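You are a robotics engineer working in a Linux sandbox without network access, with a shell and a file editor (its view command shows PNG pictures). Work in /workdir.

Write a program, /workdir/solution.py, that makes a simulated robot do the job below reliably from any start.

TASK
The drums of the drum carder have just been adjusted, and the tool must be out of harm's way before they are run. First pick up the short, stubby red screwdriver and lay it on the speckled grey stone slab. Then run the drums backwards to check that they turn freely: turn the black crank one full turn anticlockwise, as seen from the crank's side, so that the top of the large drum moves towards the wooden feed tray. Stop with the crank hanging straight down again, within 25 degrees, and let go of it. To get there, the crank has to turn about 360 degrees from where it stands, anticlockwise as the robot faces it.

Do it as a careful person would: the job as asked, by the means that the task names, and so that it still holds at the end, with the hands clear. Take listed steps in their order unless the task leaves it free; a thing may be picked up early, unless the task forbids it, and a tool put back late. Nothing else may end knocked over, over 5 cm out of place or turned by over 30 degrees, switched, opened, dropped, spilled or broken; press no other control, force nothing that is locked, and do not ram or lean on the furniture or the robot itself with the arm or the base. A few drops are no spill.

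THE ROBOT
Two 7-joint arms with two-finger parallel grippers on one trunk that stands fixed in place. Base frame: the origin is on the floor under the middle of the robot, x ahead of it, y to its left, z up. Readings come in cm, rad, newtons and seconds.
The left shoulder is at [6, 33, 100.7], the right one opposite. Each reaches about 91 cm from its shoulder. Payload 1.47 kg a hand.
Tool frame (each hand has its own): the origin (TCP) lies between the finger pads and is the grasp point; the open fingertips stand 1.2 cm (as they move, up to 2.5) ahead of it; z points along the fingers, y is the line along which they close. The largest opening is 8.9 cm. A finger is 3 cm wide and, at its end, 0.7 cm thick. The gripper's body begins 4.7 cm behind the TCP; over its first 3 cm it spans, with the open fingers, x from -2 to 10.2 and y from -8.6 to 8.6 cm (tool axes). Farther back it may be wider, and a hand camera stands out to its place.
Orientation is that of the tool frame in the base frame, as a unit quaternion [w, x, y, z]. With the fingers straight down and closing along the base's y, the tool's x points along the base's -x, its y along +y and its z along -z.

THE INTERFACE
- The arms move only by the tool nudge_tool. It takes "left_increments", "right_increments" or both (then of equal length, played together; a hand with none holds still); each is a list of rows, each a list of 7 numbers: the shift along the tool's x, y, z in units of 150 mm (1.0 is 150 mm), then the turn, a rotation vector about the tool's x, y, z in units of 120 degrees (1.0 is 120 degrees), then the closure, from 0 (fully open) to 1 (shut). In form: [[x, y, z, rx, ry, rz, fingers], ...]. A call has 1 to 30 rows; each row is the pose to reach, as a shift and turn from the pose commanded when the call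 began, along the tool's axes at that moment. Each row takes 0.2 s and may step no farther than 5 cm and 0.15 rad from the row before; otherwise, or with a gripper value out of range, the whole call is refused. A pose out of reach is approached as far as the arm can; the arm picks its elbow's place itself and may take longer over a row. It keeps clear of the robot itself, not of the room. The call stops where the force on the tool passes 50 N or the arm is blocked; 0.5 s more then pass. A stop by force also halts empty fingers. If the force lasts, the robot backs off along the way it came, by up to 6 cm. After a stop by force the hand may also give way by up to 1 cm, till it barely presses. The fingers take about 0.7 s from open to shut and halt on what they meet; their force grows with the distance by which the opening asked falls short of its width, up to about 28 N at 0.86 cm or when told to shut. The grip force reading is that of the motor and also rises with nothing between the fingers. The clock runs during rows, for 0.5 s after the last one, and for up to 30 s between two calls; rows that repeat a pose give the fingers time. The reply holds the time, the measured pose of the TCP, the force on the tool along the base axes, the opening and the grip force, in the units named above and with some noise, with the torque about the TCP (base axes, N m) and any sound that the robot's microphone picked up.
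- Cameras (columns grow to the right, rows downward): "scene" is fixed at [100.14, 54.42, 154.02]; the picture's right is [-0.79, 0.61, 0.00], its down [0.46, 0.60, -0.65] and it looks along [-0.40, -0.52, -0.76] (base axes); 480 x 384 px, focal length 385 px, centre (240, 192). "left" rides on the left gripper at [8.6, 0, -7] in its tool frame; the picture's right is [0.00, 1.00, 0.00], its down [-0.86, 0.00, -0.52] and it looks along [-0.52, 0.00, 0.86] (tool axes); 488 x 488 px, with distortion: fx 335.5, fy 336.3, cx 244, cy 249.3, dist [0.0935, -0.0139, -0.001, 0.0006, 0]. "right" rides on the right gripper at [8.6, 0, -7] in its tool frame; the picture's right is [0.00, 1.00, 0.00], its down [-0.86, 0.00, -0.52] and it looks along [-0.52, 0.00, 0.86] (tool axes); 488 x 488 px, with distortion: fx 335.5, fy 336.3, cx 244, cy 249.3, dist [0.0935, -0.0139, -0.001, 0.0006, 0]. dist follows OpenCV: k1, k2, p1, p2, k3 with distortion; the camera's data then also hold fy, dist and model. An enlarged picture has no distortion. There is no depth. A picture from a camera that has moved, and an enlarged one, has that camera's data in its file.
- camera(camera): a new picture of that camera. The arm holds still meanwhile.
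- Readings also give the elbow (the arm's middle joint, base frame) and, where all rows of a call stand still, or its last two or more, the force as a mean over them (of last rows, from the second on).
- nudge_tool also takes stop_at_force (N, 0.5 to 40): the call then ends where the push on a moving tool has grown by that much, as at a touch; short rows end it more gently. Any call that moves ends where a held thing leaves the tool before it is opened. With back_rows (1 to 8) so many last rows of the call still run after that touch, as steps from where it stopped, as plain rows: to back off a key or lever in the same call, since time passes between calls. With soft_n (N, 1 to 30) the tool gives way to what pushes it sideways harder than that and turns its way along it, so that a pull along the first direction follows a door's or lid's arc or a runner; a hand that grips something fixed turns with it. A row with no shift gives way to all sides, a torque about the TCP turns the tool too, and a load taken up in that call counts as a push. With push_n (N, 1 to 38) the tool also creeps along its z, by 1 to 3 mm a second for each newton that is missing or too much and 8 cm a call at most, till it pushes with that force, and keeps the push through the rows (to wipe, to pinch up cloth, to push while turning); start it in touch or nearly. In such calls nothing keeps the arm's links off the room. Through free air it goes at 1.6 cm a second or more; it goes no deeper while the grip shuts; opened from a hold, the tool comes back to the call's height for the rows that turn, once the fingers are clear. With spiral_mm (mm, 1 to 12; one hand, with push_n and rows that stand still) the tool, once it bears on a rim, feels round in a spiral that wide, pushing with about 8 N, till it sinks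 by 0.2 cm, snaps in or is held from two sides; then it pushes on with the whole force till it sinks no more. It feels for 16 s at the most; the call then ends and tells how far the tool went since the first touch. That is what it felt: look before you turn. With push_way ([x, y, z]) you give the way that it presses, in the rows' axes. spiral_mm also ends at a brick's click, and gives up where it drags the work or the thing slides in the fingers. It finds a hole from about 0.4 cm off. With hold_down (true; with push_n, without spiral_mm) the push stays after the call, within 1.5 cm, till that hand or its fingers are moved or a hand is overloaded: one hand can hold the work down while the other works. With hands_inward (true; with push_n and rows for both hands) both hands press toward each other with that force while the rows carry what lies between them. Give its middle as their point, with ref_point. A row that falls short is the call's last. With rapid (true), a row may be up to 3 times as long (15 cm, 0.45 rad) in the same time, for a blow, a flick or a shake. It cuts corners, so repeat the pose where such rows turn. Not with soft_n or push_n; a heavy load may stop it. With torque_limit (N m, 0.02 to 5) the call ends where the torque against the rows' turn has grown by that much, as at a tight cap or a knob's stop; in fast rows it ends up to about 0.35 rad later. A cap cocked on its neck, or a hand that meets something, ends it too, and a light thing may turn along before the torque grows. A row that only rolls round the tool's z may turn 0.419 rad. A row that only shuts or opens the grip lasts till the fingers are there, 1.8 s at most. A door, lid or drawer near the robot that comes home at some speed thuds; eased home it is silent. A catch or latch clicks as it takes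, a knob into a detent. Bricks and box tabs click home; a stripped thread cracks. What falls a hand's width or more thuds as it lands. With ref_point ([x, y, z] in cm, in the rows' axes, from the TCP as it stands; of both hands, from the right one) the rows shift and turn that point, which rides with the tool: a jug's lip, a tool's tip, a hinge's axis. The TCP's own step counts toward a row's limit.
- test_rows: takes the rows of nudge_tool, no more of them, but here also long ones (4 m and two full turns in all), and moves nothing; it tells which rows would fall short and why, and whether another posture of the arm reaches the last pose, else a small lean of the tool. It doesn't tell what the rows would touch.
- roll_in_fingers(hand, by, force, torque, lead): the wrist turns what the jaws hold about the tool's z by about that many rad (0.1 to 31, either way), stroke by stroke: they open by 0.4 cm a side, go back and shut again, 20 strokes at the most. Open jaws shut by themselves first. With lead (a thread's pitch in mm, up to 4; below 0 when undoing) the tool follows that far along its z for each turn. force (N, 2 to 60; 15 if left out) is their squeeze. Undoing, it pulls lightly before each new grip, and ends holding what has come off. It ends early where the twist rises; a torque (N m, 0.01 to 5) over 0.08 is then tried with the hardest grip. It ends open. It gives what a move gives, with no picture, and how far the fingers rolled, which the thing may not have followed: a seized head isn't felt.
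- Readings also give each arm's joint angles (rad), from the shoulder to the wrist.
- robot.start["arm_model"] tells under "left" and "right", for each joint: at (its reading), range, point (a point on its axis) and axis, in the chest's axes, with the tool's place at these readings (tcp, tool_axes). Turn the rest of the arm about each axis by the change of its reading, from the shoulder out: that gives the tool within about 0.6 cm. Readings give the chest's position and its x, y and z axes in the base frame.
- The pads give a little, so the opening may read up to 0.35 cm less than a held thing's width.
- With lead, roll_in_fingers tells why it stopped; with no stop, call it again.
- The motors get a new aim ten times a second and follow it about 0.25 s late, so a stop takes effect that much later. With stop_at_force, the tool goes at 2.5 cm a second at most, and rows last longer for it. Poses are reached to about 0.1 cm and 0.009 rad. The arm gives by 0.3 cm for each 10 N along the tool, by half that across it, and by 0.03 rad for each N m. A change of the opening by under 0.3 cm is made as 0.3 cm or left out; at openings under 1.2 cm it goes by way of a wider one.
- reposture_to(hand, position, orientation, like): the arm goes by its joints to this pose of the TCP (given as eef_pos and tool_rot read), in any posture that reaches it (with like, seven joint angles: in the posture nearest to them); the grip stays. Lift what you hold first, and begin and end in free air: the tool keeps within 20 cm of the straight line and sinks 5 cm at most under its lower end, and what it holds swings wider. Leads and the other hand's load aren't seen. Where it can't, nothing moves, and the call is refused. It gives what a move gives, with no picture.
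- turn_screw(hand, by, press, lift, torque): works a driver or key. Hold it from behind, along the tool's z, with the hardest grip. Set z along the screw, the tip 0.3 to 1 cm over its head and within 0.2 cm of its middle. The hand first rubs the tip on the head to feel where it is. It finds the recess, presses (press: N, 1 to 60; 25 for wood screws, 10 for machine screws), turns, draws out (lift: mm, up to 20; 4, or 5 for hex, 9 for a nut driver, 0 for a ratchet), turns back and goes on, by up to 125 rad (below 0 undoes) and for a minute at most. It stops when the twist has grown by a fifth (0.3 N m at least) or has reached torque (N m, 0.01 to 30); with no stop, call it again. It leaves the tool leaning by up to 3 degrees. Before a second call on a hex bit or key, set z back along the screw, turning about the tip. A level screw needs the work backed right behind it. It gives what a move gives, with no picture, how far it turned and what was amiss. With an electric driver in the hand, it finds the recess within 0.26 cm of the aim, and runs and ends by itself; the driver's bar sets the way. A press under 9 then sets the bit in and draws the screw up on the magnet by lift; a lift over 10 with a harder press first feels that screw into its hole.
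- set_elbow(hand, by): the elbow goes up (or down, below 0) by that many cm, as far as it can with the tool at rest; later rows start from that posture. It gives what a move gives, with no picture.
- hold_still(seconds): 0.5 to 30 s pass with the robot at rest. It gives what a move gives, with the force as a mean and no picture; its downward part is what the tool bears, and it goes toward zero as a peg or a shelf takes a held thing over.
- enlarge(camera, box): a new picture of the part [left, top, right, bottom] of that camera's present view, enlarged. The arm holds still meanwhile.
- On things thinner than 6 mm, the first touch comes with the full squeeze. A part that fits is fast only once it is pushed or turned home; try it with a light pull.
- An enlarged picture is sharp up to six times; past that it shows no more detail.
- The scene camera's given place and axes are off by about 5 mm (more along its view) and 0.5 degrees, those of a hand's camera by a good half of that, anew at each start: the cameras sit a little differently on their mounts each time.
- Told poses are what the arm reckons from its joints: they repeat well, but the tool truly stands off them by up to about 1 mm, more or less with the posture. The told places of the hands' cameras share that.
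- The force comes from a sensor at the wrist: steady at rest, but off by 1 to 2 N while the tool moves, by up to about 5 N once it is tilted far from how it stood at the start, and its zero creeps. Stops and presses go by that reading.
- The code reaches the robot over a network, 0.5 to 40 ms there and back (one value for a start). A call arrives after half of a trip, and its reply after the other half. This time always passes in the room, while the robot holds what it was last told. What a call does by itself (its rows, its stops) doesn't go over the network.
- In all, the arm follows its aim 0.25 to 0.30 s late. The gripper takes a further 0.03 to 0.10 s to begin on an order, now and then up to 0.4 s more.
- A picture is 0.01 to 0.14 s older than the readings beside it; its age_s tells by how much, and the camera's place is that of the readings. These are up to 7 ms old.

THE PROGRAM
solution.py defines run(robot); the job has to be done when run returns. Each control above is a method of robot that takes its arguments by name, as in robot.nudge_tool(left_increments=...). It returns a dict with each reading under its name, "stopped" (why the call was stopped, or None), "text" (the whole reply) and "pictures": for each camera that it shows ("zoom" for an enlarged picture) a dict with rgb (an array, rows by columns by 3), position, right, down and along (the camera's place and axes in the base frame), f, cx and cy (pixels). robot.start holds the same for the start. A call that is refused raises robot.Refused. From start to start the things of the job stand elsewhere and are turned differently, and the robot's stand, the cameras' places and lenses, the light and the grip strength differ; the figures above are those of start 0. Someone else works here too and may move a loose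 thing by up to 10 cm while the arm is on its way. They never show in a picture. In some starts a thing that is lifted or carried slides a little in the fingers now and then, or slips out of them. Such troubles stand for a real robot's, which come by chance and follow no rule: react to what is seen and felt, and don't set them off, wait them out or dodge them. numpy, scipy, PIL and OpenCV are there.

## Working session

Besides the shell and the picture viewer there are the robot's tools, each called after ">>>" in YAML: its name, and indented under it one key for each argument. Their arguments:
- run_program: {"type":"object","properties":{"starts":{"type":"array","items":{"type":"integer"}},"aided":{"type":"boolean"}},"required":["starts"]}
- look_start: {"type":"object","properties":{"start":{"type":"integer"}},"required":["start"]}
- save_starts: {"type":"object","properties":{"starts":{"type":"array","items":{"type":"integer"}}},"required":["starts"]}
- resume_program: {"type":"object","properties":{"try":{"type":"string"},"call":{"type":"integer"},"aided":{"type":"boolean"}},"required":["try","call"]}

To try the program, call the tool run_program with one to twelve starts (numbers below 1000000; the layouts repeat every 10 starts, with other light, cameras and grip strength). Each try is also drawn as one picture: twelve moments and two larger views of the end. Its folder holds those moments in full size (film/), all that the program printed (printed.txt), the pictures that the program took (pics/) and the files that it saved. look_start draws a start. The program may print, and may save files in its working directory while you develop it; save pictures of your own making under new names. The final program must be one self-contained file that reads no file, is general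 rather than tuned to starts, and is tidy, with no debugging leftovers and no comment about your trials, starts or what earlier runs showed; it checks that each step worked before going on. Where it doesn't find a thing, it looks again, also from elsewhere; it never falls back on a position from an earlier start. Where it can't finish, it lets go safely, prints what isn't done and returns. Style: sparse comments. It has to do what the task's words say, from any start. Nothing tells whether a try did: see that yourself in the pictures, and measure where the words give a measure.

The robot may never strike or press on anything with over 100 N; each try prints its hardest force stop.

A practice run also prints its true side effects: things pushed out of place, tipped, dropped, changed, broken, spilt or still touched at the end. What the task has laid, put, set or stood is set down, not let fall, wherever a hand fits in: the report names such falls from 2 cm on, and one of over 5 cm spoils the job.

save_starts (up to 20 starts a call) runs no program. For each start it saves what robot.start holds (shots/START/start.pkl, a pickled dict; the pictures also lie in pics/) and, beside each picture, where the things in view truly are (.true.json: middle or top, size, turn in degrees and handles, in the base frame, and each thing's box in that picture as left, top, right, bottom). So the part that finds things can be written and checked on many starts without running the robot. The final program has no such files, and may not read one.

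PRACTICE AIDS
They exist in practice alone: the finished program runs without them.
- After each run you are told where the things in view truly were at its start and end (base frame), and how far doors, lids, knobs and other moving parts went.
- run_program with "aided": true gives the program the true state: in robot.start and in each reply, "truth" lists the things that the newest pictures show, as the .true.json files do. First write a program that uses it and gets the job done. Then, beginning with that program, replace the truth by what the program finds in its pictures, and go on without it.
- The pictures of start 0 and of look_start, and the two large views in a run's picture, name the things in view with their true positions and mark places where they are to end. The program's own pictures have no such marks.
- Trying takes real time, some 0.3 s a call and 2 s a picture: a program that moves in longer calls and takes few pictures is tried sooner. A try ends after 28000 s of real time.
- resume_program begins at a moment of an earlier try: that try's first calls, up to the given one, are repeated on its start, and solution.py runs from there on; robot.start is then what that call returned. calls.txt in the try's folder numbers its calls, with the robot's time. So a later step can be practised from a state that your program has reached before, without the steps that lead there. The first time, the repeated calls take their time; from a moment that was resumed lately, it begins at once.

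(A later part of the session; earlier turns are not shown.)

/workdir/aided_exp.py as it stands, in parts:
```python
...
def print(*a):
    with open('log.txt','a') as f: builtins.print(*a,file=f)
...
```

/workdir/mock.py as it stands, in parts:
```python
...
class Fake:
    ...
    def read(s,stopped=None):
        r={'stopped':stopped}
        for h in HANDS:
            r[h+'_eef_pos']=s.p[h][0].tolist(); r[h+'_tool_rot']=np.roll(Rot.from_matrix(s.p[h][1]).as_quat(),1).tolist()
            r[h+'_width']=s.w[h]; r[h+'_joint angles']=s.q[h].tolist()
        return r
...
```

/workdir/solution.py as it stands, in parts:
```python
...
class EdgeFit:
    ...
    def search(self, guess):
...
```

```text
truly, at the start (base frame, cm): stubby screwdriver middle [73.2, -9.9, 85.9], turned 135.0 degrees; granite slab middle [47.1, 14.2, 80.8], turned -41.0 degrees; crank middle [45.2, -15.7, 87.0], turned to 0.0 degrees (shut 0.0, open 360.0); crank side rear block screw middle [46.7, -20.1, 93.2], turned to -0.0 degrees (shut 0.0, open 360.0); crank side bearing block middle [48.0, -18.7, 91.1], slid to -0.08 (shut -0.2, open 0.4); crank side front block screw middle [51.9, -14.9, 93.2], turned to -0.0 degrees (shut 0.0, open 360.0); yellow hold-down lever middle [39.6, -29.7, 88.8], turned to 0.0 degrees (shut 0.0, open 90.0); hold-down jaw middle [41.5, -27.7, 87.9], slid to -0.01 (shut -0.1, open 0.2); rear cap screw middle [56.5, -10.3, 92.9], turned to -0.0 degrees (shut 0.0, open 360.0); fibre guard middle [57.8, -11.4, 92.9], slid to 0.0 (shut 0.0, open 0.8); fibre guard screw middle [57.8, -11.5, 92.8], turned to -0.0 degrees (shut 0.0, open 360.0); front cap screw middle [61.2, -5.4, 92.9], turned to -0.0 degrees (shut 0.0, open 360.0); ink pad middle [29.0,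 26.9, 80.8], turned 135.0 degrees; crank grip middle [40.5, -12.9, 79.8], turned to 0.0 degrees (shut 0.0, open 360.0); large drum middle [57.6, -27.5, 90.0], turned to 0.0 degrees (shut 0.0, open 360.0); sponge middle [44.5, 38.9, 81.6]
truly, at the end (base frame, cm): stubby screwdriver middle [46.6, 15.2, 82.9], turned 100.0 degrees; granite slab middle [47.1, 14.2, 80.8], turned -42.0 degrees; crank middle [45.2, -15.7, 87.0], turned to -359.3 degrees (shut 0.0, open 360.0); pulley side rear block screw middle [65.7, -39.0, 93.2], turned to 0.0 degrees (shut 0.0, open 360.0); large drum middle [57.6, -27.5, 90.0], turned to -359.3 degrees (shut 0.0, open 360.0); crank side front block screw middle [51.9, -14.9, 93.2], turned to 0.0 degrees (shut 0.0, open 360.0); crank side bearing block middle [48.0, -18.7, 91.1], slid to -0.08 (shut -0.2, open 0.4); pulley side bearing block middle [66.9, -37.7, 91.1], slid to 0.01 (shut -0.2, open 0.4); pulley side front block screw middle [70.8, -33.8, 93.2], turned to 0.0 degrees (shut 0.0, open 360.0); yellow hold-down lever middle [39.6, -29.7, 88.8], turned to 0.0 degrees (shut 0.0, open 90.0); hold-down jaw middle [41.5, -27.7, 87.9], slid to -0.01 (shut -0.1, open 0.2); fibre guard middle [57.8, -11.4, 92.9], slid to 0.0 (shut 0.0, open 0.8); fibre guard screw middle [57.8, -11.5, 92.8], turned to 0.0 degrees (shut 0.0, open 360.0); rear cap screw middle [56.5, -10.3, 92.9], turned to 0.0 degrees (shut 0.0, open 360.0); small drum middle [68.2, -18.7, 88.9], turned to -71.9 degrees (shut 0.0, open 360.0); drum carder middle [63.8, -21.8, 87.7], turned 135.0 degrees
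truly, parts that move: crank turns from 0 (shut) to 360 (open) degrees: 0 at the start, -359.3 to 0.2 on the way, -359.3 at the end; crank side rear block screw turns from 0 (shut) to 360 (open) degrees: -0 at the start, -0 to -0 on the way, 0 at the end; crank side bearing block slides from -2 (shut) to 4 (open) mm: -0.8 at the start, -0.8 to -0.8 on the way, -0.8 at the end; crank side front block screw turns from 0 (shut) to 360 (open) degrees: -0 at the start, -0 to -0 on the way, 0 at the end; yellow hold-down lever turns from 0 (shut) to 90 (open) degrees: 0 at the start, 0 to 0 on the way, 0 at the end; hold-down jaw slides from -1 (shut) to 2 (open) mm: -0.1 at the start, -0.1 to -0.1 on the way, -0.1 at the end; rear cap screw turns from 0 (shut) to 360 (open) degrees: -0 at the start, -0 to -0 on the way, 0 at the end; fibre guard slides from 0 (shut) to 8 (open) mm: 0 at the start, 0 to 0 on the way, 0 at the end

start 9777: the program ran to its end; ended at 132 s after 65 calls; force stops 0; side effects: none; picture: runs/037_start9777/film.png
truly, at the start (base frame, cm): stubby screwdriver middle [73.2, -9.9, 85.9], turned 135.0 degrees; granite slab middle [55.5, 18.0, 80.8], turned 58.0 degrees; crank middle [45.2, -15.7, 87.0], turned to 0.0 degrees (shut 0.0, open 360.0); crank side rear block screw middle [46.7, -20.1, 93.2], turned to -0.0 degrees (shut 0.0, open 360.0); crank side bearing block middle [48.0, -18.7, 91.1], slid to -0.08 (shut -0.2, open 0.4); crank side front block screw middle [51.9, -14.9, 93.2], turned to -0.0 degrees (shut 0.0, open 360.0); hold-down jaw middle [41.5, -27.7, 87.9], slid to -0.01 (shut -0.1, open 0.2); yellow hold-down lever middle [39.6, -29.7, 88.8], turned to 0.0 degrees (shut 0.0, open 90.0);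 rear cap screw middle [56.5, -10.3, 92.9], turned to -0.0 degrees (shut 0.0, open 360.0); fibre guard middle [57.8, -11.4, 92.9], slid to 0.0 (shut 0.0, open 0.8); fibre guard screw middle [57.8, -11.5, 92.8], turned to -0.0 degrees (shut 0.0, open 360.0); large drum middle [57.6, -27.5, 90.0], turned to 0.0 degrees (shut 0.0, open 360.0); crank grip middle [40.5, -12.9, 79.8], turned to 0.0 degrees (shut 0.0, open 360.0); front cap screw middle [61.2, -5.4, 92.9], turned to -0.0 degrees (shut 0.0, open 360.0); drum carder middle [63.8, -21.8, 87.7], turned 135.0 degrees; small drum middle [68.2, -18.7, 88.9], turned to 0.0 degrees (shut 0.0, open 360.0)
truly, at the end (base frame, cm): stubby screwdriver middle [55.1, 17.8, 82.9], turned 135.0 degrees; granite slab middle [55.5, 18.0, 80.8], turned 58.0 degrees; crank middle [45.2, -15.7, 87.0], turned to -359.1 degrees (shut 0.0, open 360.0); pulley side rear block screw middle [65.7, -39.0, 93.2], turned to 0.0 degrees (shut 0.0, open 360.0); large drum middle [57.6, -27.5, 90.0], turned to -359.1 degrees (shut 0.0, open 360.0); crank side front block screw middle [51.9, -14.9, 93.2], turned to -0.0 degrees (shut 0.0, open 360.0); crank side bearing block middle [48.0, -18.7, 91.1], slid to -0.08 (shut -0.2, open 0.4); pulley side bearing block middle [66.9, -37.7, 91.1], slid to 0.01 (shut -0.2, open 0.4); pulley side front block screw middle [70.8, -33.8, 93.2], turned to -0.0 degrees (shut 0.0, open 360.0); yellow hold-down lever middle [39.6, -29.7, 88.8], turned to 0.0 degrees (shut 0.0, open 90.0); hold-down jaw middle [41.5, -27.7, 87.9], slid to -0.01 (shut -0.1, open 0.2); fibre guard middle [57.8, -11.4, 92.9], slid to 0.0 (shut 0.0, open 0.8); fibre guard screw middle [57.8, -11.5, 92.8], turned to 0.0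 degrees (shut 0.0, open 360.0); rear cap screw middle [56.5, -10.3, 92.9], turned to 0.0 degrees (shut 0.0, open 360.0); small drum middle [68.2, -18.7, 88.9], turned to -71.8 degrees (shut 0.0, open 360.0); drum carder middle [63.8, -21.8, 87.7], turned 135.0 degrees
truly, parts that move: crank turns from 0 (shut) to 360 (open) degrees: 0 at the start, -359.1 to 1 on the way, -359.1 at the end; crank side rear block screw turns from 0 (shut) to 360 (open) degrees: -0 at the start, -0 to -0 on the way, 0 at the end; crank side bearing block slides from -2 (shut) to 4 (open) mm: -0.8 at the start, -0.8 to -0.8 on the way, -0.8 at the end; crank side front block screw turns from 0 (shut) to 360 (open) degrees: -0 at the start, -0 to -0 on the way, -0 at the end; hold-down jaw slides from -1 (shut) to 2 (open) mm: -0.1 at the start, -0.1 to -0.1 on the way, -0.1 at the end; yellow hold-down lever turns from 0 (shut) to 90 (open) degrees: 0 at the start, 0 to 0 on the way, 0 at the end; rear cap screw turns from 0 (shut) to 360 (open) degrees: -0 at the start, -0 to -0 on the way, 0 at the end; fibre guard slides from 0 (shut) to 8 (open) mm: 0 at the start, 0 to 0 on the way, 0 at the end

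start 9888: the program ran to its end; ended at 99 s after 48 calls; force stops 0; side effects: none; picture: runs/037_start9888/film.png
truly, at the start (base frame, cm): stubby screwdriver middle [76.8, 0.7, 85.9], turned 135.0 degrees; granite slab middle [70.0, 32.5, 80.8], turned 36.0 degrees; crank middle [48.7, -5.1, 87.0], turned to 0.0 degrees (shut 0.0, open 360.0); crank side rear block screw middle [50.2, -9.5, 93.2], turned to -0.0 degrees (shut 0.0, open 360.0); yellow hold-down lever middle [43.1, -19.1, 88.8], turned to 0.0 degrees (shut 0.0, open 90.0); hold-down jaw middle [45.1, -17.1, 87.9], slid to -0.01 (shut -0.1, open 0.2); crank side bearing block middle [51.6, -8.1, 91.1], slid to -0.08 (shut -0.2, open 0.4); crank side front block screw middle [55.4, -4.3, 93.2], turned to -0.0 degrees (shut 0.0, open 360.0); large drum middle [61.2, -16.9, 90.0], turned to 0.0 degrees (shut 0.0, open 360.0); rear cap screw middle [60.0, 0.4, 92.9], turned to -0.0 degrees (shut 0.0, open 360.0); fibre guard middle [61.3, -0.8, 92.9], slid to 0.0 (shut 0.0, open 0.8); fibre guard screw middle [61.3, -0.9, 92.8], turned to -0.0 degrees (shut 0.0, open 360.0); crank grip middle [44.0, -2.3, 79.8], turned to 0.0 degrees (shut 0.0, open 360.0); ink pad middle [32.5, 37.5, 80.8], turned 135.0 degrees; front cap screw middle [64.8, 5.2, 92.9], turned to -0.0 degrees (shut 0.0, open 360.0); drum carder middle [67.3, -11.2, 87.7], turned 135.0 degrees
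truly, at the end (base frame, cm): stubby screwdriver middle [69.7, 32.8, 82.9], turned 135.0 degrees; granite slab middle [70.0, 32.5, 80.8], turned 36.0 degrees; crank middle [48.7, -5.1, 87.0], turned to -360.1 degrees (shut 0.0, open 360.0); pulley side rear block screw middle [69.2, -28.4, 93.2], turned to 0.0 degrees (shut 0.0, open 360.0); pulley side bearing block middle [70.4, -27.1, 91.1], slid to 0.01 (shut -0.2, open 0.4); yellow hold-down lever middle [43.1, -19.1, 88.8], turned to 0.0 degrees (shut 0.0, open 90.0); large drum middle [61.2, -16.9, 90.0], turned to -360.1 degrees (shut 0.0, open 360.0); hold-down jaw middle [45.1, -17.1, 87.9], slid to -0.01 (shut -0.1, open 0.2); crank side bearing block middle [51.6, -8.1, 91.1], slid to -0.08 (shut -0.2, open 0.4); sponge middle [48.1, 49.5, 81.6]; fibre guard middle [61.3, -0.8, 92.9], slid to 0.0 (shut 0.0, open 0.8); drum carder middle [67.3, -11.2, 87.7], turned 135.0 degrees; ink pad middle [32.5, 37.5, 80.8], turned 135.0 degrees; small drum middle [71.8, -8.1, 88.9], turned to -72.0 degrees (shut 0.0, open 360.0)
truly, parts that move: crank turns from 0 (shut) to 360 (open) degrees: 0 at the start, -360.1 to 0 on the way, -360.1 at the end; crank side rear block screw turns from 0 (shut) to 360 (open) degrees: -0 at the start, -0 to -0 on the way, 0 at the end; yellow hold-down lever turns from 0 (shut) to 90 (open) degrees: 0 at the start, 0 to 0 on the way, 0 at the end; hold-down jaw slides from -1 (shut) to 2 (open) mm: -0.1 at the start, -0.1 to -0.1 on the way, -0.1 at the end; crank side bearing block slides from -2 (shut) to 4 (open) mm: -0.8 at the start, -0.8 to -0.8 on the way, -0.8 at the end; crank side front block screw turns from 0 (shut) to 360 (open) degrees: -0 at the start, -0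 to -0 on the way, 0 at the end; large drum turns from 0 (shut) to 360 (open) degrees: 0 at the start, -360.1 to 0 on the way, -360.1 at the end; rear cap screw turns from 0 (shut) to 360 (open) degrees: -0 at the start, -0 to -0 on the way, 0 at the end

start 9999: the program ran to its end; ended at 100 s after 47 calls; force stops 0; side effects: none; picture: runs/037_start9999/film.png
truly, at the start (base frame, cm): stubby screwdriver middle [83.8, -6.3, 85.9], turned 135.0 degrees; granite slab middle [80.4, 30.9, 80.8], turned -20.0 degrees; crank middle [55.8, -12.2, 87.0], turned to 0.0 degrees (shut 0.0, open 360.0); crank side rear block screw middle [57.3, -16.5, 93.2], turned to -0.0 degrees (shut 0.0, open 360.0); crank side bearing block middle [58.6, -15.2, 91.1], slid to -0.08 (shut -0.2, open 0.4); yellow hold-down lever middle [50.2, -26.2, 88.8], turned to 0.0 degrees (shut 0.0, open 90.0); hold-down jaw middle [52.1, -24.1, 87.9], slid to -0.01 (shut -0.1, open 0.2); crank side front block screw middle [62.5, -11.3, 93.2], turned to -0.0 degrees (shut 0.0, open 360.0); crank grip middle [51.1, -9.3, 79.8], turned to 0.0 degrees (shut 0.0, open 360.0); ink pad middle [39.6, 30.4, 80.8], turned 135.0 degrees; rear cap screw middle [67.1, -6.7, 92.9], turned to -0.0 degrees (shut 0.0, open 360.0); fibre guard middle [68.4, -7.9, 92.9], slid to 0.0 (shut 0.0, open 0.8); fibre guard screw middle [68.4, -8.0, 92.8], turned to -0.0 degrees (shut 0.0, open 360.0); large drum middle [68.2, -23.9, 90.0], turned to 0.0 degrees (shut 0.0, open 360.0); front cap screw middle [71.8, -1.9, 92.9], turned to -0.0 degrees (shut 0.0, open 360.0); sponge middle [55.2, 42.4, 81.6]
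truly, at the end (base frame, cm): stubby screwdriver middle [80.4, 30.9, 82.9], turned 135.0 degrees; granite slab middle [80.4, 30.9, 80.8], turned -20.0 degrees; crank middle [55.8, -12.2, 87.0], turned to -359.7 degrees (shut 0.0, open 360.0); yellow hold-down lever middle [50.2, -26.2, 88.8], turned to 0.0 degrees (shut 0.0, open 90.0); crank side rear block screw middle [57.3, -16.5, 93.2], turned to 0.0 degrees (shut 0.0, open 360.0); hold-down jaw middle [52.1, -24.1, 87.9], slid to -0.01 (shut -0.1, open 0.2); crank side bearing block middle [58.6, -15.2, 91.1], slid to -0.08 (shut -0.2, open 0.4); large drum middle [68.2, -23.9, 90.0], turned to -359.7 degrees (shut 0.0, open 360.0); crank side front block screw middle [62.5, -11.3, 93.2], turned to 0.0 degrees (shut 0.0, open 360.0); pulley side bearing block middle [77.5, -34.2, 91.1], slid to 0.01 (shut -0.2, open 0.4); sponge middle [55.2, 42.4, 81.6]; fibre guard middle [68.4, -7.9, 92.9], slid to 0.0 (shut 0.0, open 0.8); ink pad middle [39.6, 30.4, 80.8], turned 135.0 degrees; drum carder middle [74.4, -18.3, 87.7], turned 135.0 degrees; small drum middle [78.8, -15.2, 88.9], turned to -71.9 degrees (shut 0.0, open 360.0)
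truly, parts that move: crank turns from 0 (shut) to 360 (open) degrees: 0 at the start, -359.7 to 0.2 on the way, -359.7 at the end; crank side rear block screw turns from 0 (shut) to 360 (open) degrees: -0 at the start, -0 to -0 on the way, 0 at the end; crank side bearing block slides from -2 (shut) to 4 (open) mm: -0.8 at the start, -0.8 to -0.8 on the way, -0.8 at the end; yellow hold-down lever turns from 0 (shut) to 90 (open) degrees: 0 at the start, 0 to 0 on the way, 0 at the end; hold-down jaw slides from -1 (shut) to 2 (open) mm: -0.1 at the start, -0.1 to -0.1 on the way, -0.1 at the end; crank side front block screw turns from 0 (shut) to 360 (open) degrees: -0 at the start, -0 to -0 on the way, 0 at the end; crank grip turns from 0 (shut) to 360 (open) degrees: 0 at the start, -360 to 0.1 on the way, -359.9 at the end; rear cap screw turns from 0 (shut) to 360 (open) degrees: -0 at the start, -0 to -0 on the way, 0 at the end

start 10033: the program ran to its end; ended at 99 s after 48 calls; force stops 0; side effects: none; picture: runs/037_start10033/film.png
truly, at the start (base frame, cm): stubby screwdriver middle [80.3, -2.8, 85.9], turned 135.0 degrees; granite slab middle [59.8, 20.3, 80.8], turned 2.0 degrees; crank middle [52.3, -8.6, 87.0], turned to 0.0 degrees (shut 0.0, open 360.0); crank side rear block screw middle [53.8, -13.0, 93.2], turned to -0.0 degrees (shut 0.0, open 360.0); yellow hold-down lever middle [46.6, -22.7, 88.8], turned to 0.0 degrees (shut 0.0, open 90.0); hold-down jaw middle [48.6, -20.6, 87.9], slid to -0.01 (shut -0.1, open 0.2); crank side bearing block middle [55.1, -11.6, 91.1], slid to -0.08 (shut -0.2, open 0.4); crank side front block screw middle [59.0, -7.8, 93.2], turned to -0.0 degrees (shut 0.0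, open 360.0); crank grip middle [47.5, -5.8, 79.8], turned to 0.0 degrees (shut 0.0, open 360.0); rear cap screw middle [63.5, -3.2, 92.9], turned to -0.0 degrees (shut 0.0, open 360.0); fibre guard middle [64.8, -4.3, 92.9], slid to 0.0 (shut 0.0, open 0.8); fibre guard screw middle [64.8, -4.5, 92.8], turned to -0.0 degrees (shut 0.0, open 360.0); large drum middle [64.7, -20.4, 90.0], turned to 0.0 degrees (shut 0.0, open 360.0); ink pad middle [36.1, 34.0, 80.8], turned 135.0 degrees; front cap screw middle [68.3, 1.7, 92.9], turned to -0.0 degrees (shut 0.0, open 360.0); drum carder middle [70.8, -14.7, 87.7], turned 135.0 degrees
truly, at the end (base frame, cm): stubby screwdriver middle [59.8, 20.1, 82.9], turned 135.0 degrees; granite slab middle [59.8, 20.3, 80.8], turned 2.0 degrees; crank middle [52.3, -8.6, 87.0], turned to -359.5 degrees (shut 0.0, open 360.0); yellow hold-down lever middle [46.6, -22.7, 88.8], turned to 0.0 degrees (shut 0.0, open 90.0); crank side rear block screw middle [53.8, -13.0, 93.2], turned to 0.0 degrees (shut 0.0, open 360.0); hold-down jaw middle [48.6, -20.6, 87.9], slid to -0.01 (shut -0.1, open 0.2); large drum middle [64.7, -20.4, 90.0], turned to -359.5 degrees (shut 0.0, open 360.0); crank side bearing block middle [55.1, -11.6, 91.1], slid to -0.08 (shut -0.2, open 0.4); pulley side bearing block middle [74.0, -30.6, 91.1], slid to 0.01 (shut -0.2, open 0.4); crank side front block screw middle [59.0, -7.8, 93.2], turned to 0.0 degrees (shut 0.0, open 360.0); sponge middle [51.6, 46.0, 81.6]; fibre guard middle [64.8, -4.3, 92.9], slid to 0.0 (shut 0.0, open 0.8); ink pad middle [36.1, 34.0, 80.8], turned 135.0 degrees; drum carder middle [70.8, -14.7, 87.7], turned 135.0 degrees; small drum middle [75.3, -11.7, 88.9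], turned to -71.9 degrees (shut 0.0, open 360.0)
truly, parts that move: crank turns from 0 (shut) to 360 (open) degrees: 0 at the start, -359.5 to 0.4 on the way, -359.5 at the end; crank side rear block screw turns from 0 (shut) to 360 (open) degrees: -0 at the start, -0 to -0 on the way, 0 at the end; yellow hold-down lever turns from 0 (shut) to 90 (open) degrees: 0 at the start, 0 to 0 on the way, 0 at the end; hold-down jaw slides from -1 (shut) to 2 (open) mm: -0.1 at the start, -0.1 to -0.1 on the way, -0.1 at the end; crank side bearing block slides from -2 (shut) to 4 (open) mm: -0.8 at the start, -0.8 to -0.8 on the way, -0.8 at the end; crank side front block screw turns from 0 (shut) to 360 (open) degrees: -0 at the start, -0 to -0 on the way, 0 at the end; crank grip turns from 0 (shut) to 360 (open) degrees: 0 at the start, -359.8 to 0.3 on the way, -359.8 at the end; rear cap screw turns from 0 (shut) to 360 (open) degrees: -0 at the start, -0 to -0 on the way, 0 at the end

start 10146: the program ran to its end; ended at 103 s after 49 calls; force stops 0; side effects: none; picture: runs/037_start10146/film.png
truly, at the start (base frame, cm): stubby screwdriver middle [73.2, -9.9, 85.9], turned 135.0 degrees; granite slab middle [47.1, 14.2, 80.8], turned -42.0 degrees; crank middle [45.2, -15.7, 87.0], turned to 0.0 degrees (shut 0.0, open 360.0); crank side rear block screw middle [46.7, -20.1, 93.2], turned to -0.0 degrees (shut 0.0, open 360.0); crank side bearing block middle [48.0, -18.7, 91.1], slid to -0.08 (shut -0.2, open 0.4); crank side front block screw middle [51.9, -14.9, 93.2], turned to -0.0 degrees (shut 0.0, open 360.0); yellow hold-down lever middle [39.6, -29.7, 88.8], turned to 0.0 degrees (shut 0.0, open 90.0); hold-down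 jaw middle [41.5, -27.7, 87.9], slid to -0.01 (shut -0.1, open 0.2); rear cap screw middle [56.5, -10.3, 92.9], turned to -0.0 degrees (shut 0.0, open 360.0); large drum middle [57.6, -27.5, 90.0], turned to 0.0 degrees (shut 0.0, open 360.0); fibre guard middle [57.8, -11.4, 92.9], slid to 0.0 (shut 0.0, open 0.8); fibre guard screw middle [57.8, -11.5, 92.8], turned to -0.0 degrees (shut 0.0, open 360.0); crank grip middle [40.5, -12.9, 79.8], turned to 0.0 degrees (shut 0.0, open 360.0); drum carder middle [63.8, -21.8, 87.7], turned 135.0 degrees; small drum middle [68.2, -18.7, 88.9], turned to 0.0 degrees (shut 0.0, open 360.0); ink pad middle [29.0, 26.9, 80.8], turned 135.0 degrees
truly, at the end (base frame, cm): stubby screwdriver middle [46.1, 13.8, 82.9], turned 117.0 degrees; granite slab middle [47.1, 14.2, 80.8], turned -42.0 degrees; crank middle [45.2, -15.7, 87.0], turned to -359.2 degrees (shut 0.0, open 360.0); pulley side rear block screw middle [65.7, -39.0, 93.2], turned to 0.0 degrees (shut 0.0, open 360.0); large drum middle [57.6, -27.5, 90.0], turned to -359.2 degrees (shut 0.0, open 360.0); crank side front block screw middle [51.9, -14.9, 93.2], turned to 0.0 degrees (shut 0.0, open 360.0); crank side bearing block middle [48.0, -18.7, 91.1], slid to -0.08 (shut -0.2, open 0.4); pulley side bearing block middle [66.9, -37.7, 91.1], slid to 0.01 (shut -0.2, open 0.4); yellow hold-down lever middle [39.6, -29.7, 88.8], turned to 0.0 degrees (shut 0.0, open 90.0); hold-down jaw middle [41.5, -27.7, 87.9], slid to -0.01 (shut -0.1, open 0.2); fibre guard middle [57.8, -11.4, 92.9], slid to 0.0 (shut 0.0, open 0.8); fibre guard screw middle [57.8, -11.5, 92.8], turned to 0.0 degrees (shut 0.0, open 360.0); rear cap screw middle [56.5, -10.3, 92.9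], turned to 0.0 degrees (shut 0.0, open 360.0); small drum middle [68.2, -18.7, 88.9], turned to -71.8 degrees (shut 0.0, open 360.0); drum carder middle [63.8, -21.8, 87.7], turned 135.0 degrees; sponge middle [44.5, 38.9, 81.6]
truly, parts that move: crank turns from 0 (shut) to 360 (open) degrees: 0 at the start, -359.2 to 0.5 on the way, -359.2 at the end; crank side rear block screw turns from 0 (shut) to 360 (open) degrees: -0 at the start, -0 to -0 on the way, 0 at the end; crank side bearing block slides from -2 (shut) to 4 (open) mm: -0.8 at the start, -0.8 to -0.8 on the way, -0.8 at the end; crank side front block screw turns from 0 (shut) to 360 (open) degrees: -0 at the start, -0 to -0 on the way, 0 at the end; yellow hold-down lever turns from 0 (shut) to 90 (open) degrees: 0 at the start, 0 to 0 on the way, 0 at the end; hold-down jaw slides from -1 (shut) to 2 (open) mm: -0.1 at the start, -0.1 to -0.1 on the way, -0.1 at the end; rear cap screw turns from 0 (shut) to 360 (open) degrees: -0 at the start, -0 to -0 on the way, 0 at the end; large drum turns from 0 (shut) to 360 (open) degrees: 0 at the start, -359.2 to 0.5 on the way, -359.2 at the end
```

```bash
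cd /workdir && for s in 9000 9111 9222 9333 9444 9555 9666 9777 9888 9999 10033 10146; do echo "$s: $(wc -c < runs/037_start$s/printed.txt) bytes printed: $(head -c 200 runs/037_start$s/printed.txt)"; done; ls runs/037_start9000; python3 - <<'E'
import glob, cv2, numpy as np
rows=[]
for s in (9000,9444,9666,9777):
    fs=sorted(glob.glob(f'/workdir/runs/037_start{s}/pics/*_left.png'))[1:]
    print(s,[f[-12:-9] for f in fs])
    ims=[]
    for f in fs[:14]:
        im=cv2.resize(cv2.imread(f),(220,220)); cv2.putText(im,f'{s}:{f[-12:-9]}',(3,18),0,0.6,(0,255,255),2); ims.append(im)
    ims+= [np.zeros((220,220,3),np.uint8)]*(14-len(ims))
    rows+=[np.hstack(ims[:7]),np.hstack(ims[7:])]
cv2.imwrite('/workdir/v/x.png',np.vstack(rows))
E
```

```text
9000: 0 bytes printed: 
9111: 0 bytes printed: 
9222: 0 bytes printed: 
9333: 0 bytes printed: 
9444: 0 bytes printed: 
9555: 0 bytes printed: 
9666: 0 bytes printed: 
9777: 0 bytes printed: 
9888: 0 bytes printed: 
9999: 0 bytes printed: 
10033: 0 bytes printed: 
10146: 0 bytes printed: 
calls.txt
film
film.png
pics
printed.txt
solution.py
9000 ['008', '012', '014', '016', '029', '033', '035', '037', '044', '046', '049', '053']
9444 ['008', '012', '014', '027', '031', '033', '035', '042', '044', '047', '051']
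9666 ['008', '012', '014', '018', '020', '023', '029', '031', '035', '038']
9777 ['008', '012', '014', '016', '029', '033', '035', '037', '044', '046', '050', '053']
```

View /workdir/v/x.png

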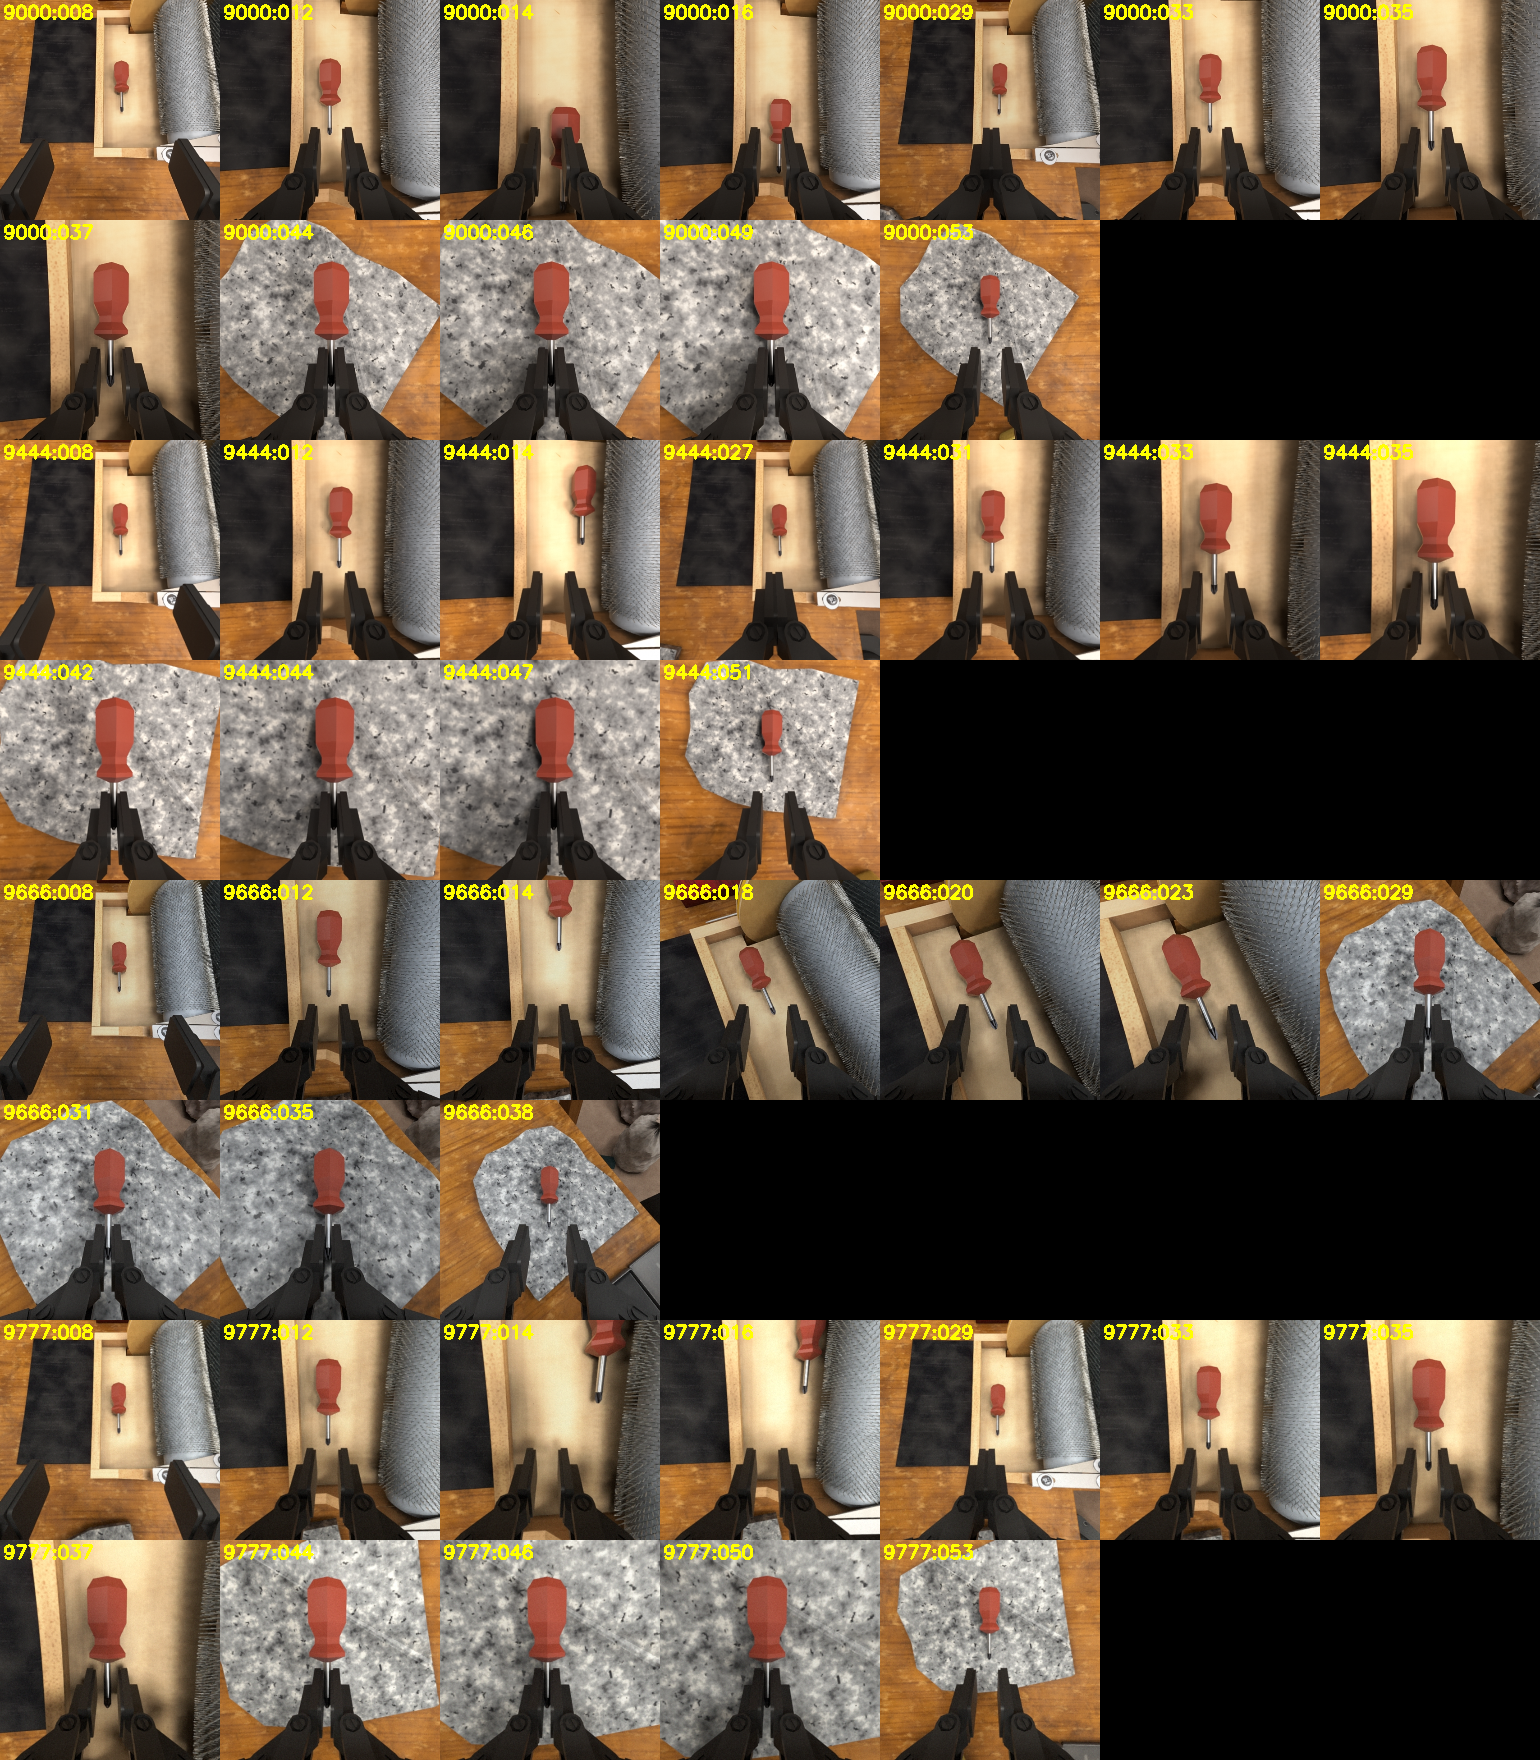

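View /workdir/runs/037_start9777/film.png

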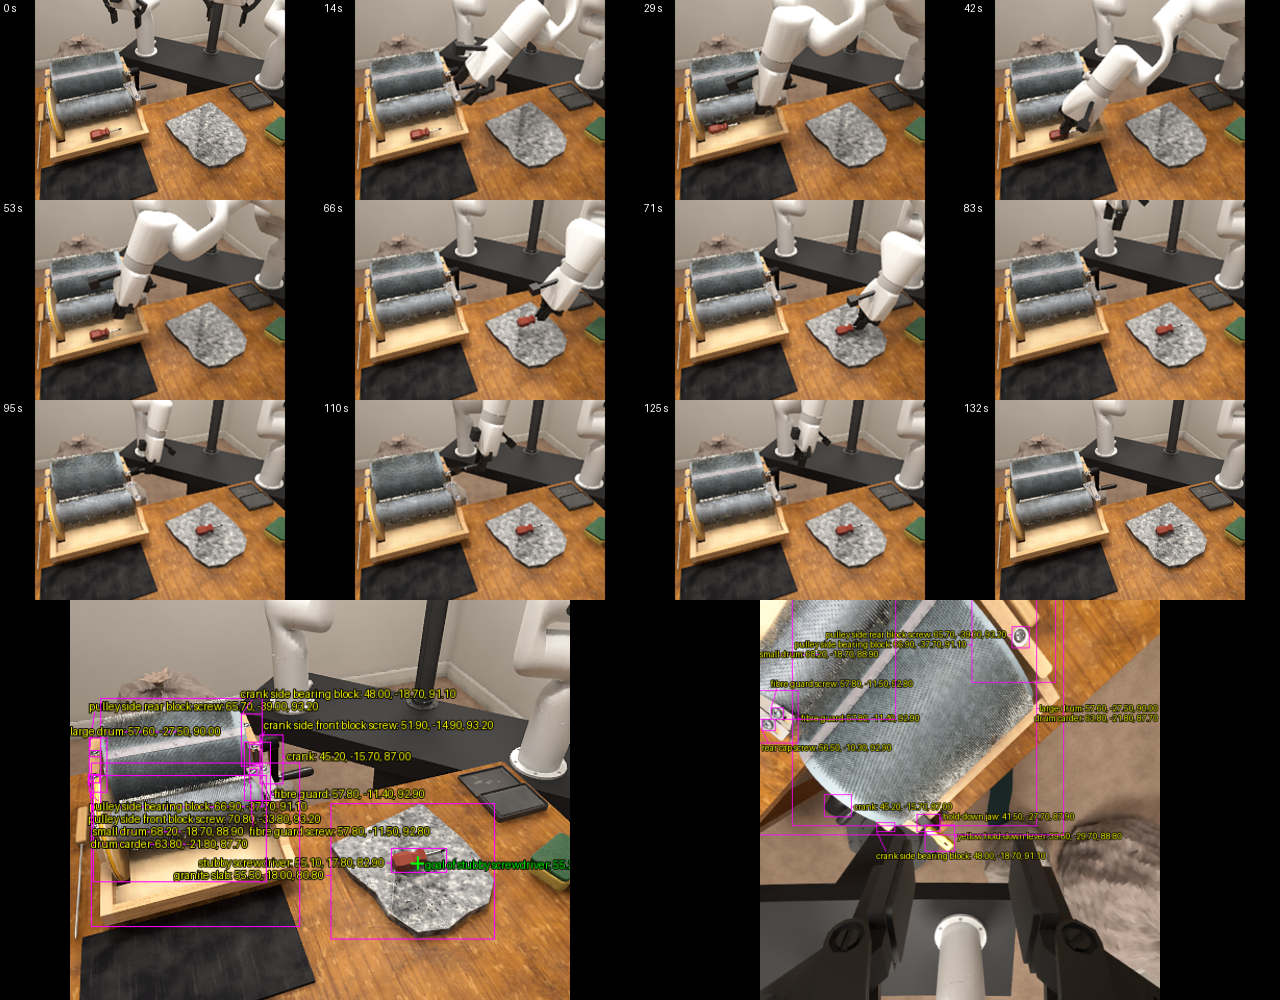

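```bash
cd /workdir && cmp solution.py runs/037_start9777/solution.py && echo same-as-run && cp solution.py solution_v5.py && python3 - <<'E'
import ast,re,collections
s=open('solution.py').read(); t=ast.parse(s)
words=collections.Counter(re.findall(r'[A-Za-z_]\w*',s))
defs=[n.name for n in ast.walk(t) if isinstance(n,(ast.FunctionDef,ast.ClassDef))]
defs+=[(a.asname or a.name) for n in ast.walk(t) if isinstance(n,(ast.Import,ast.ImportFrom)) for a in n.names]
defs+=[n.id for n in ast.walk(t) if isinstance(n,ast.Name) and isinstance(n.ctx,ast.Store)]
print('unused:',sorted({d for d in defs if words[d]<2}))
print('file/debug words:',[w for w in ('open','pickle','truth','DEBUG','_log','print') if re.search(r'\b'+w+r'\b',s)], s.count('print('))
E
for s in 9111 9222 9333 9555 9888 9999 10033 10146; do echo -n "$s:$(ls runs/037_start$s/pics/*_left.png | wc -l) "; done
```

```text
same-as-run
unused: ['run']
file/debug words: ['print'] 1
9111:9 9222:9 9333:9 9555:9 9888:9 9999:9 10033:9 10146:9 
```

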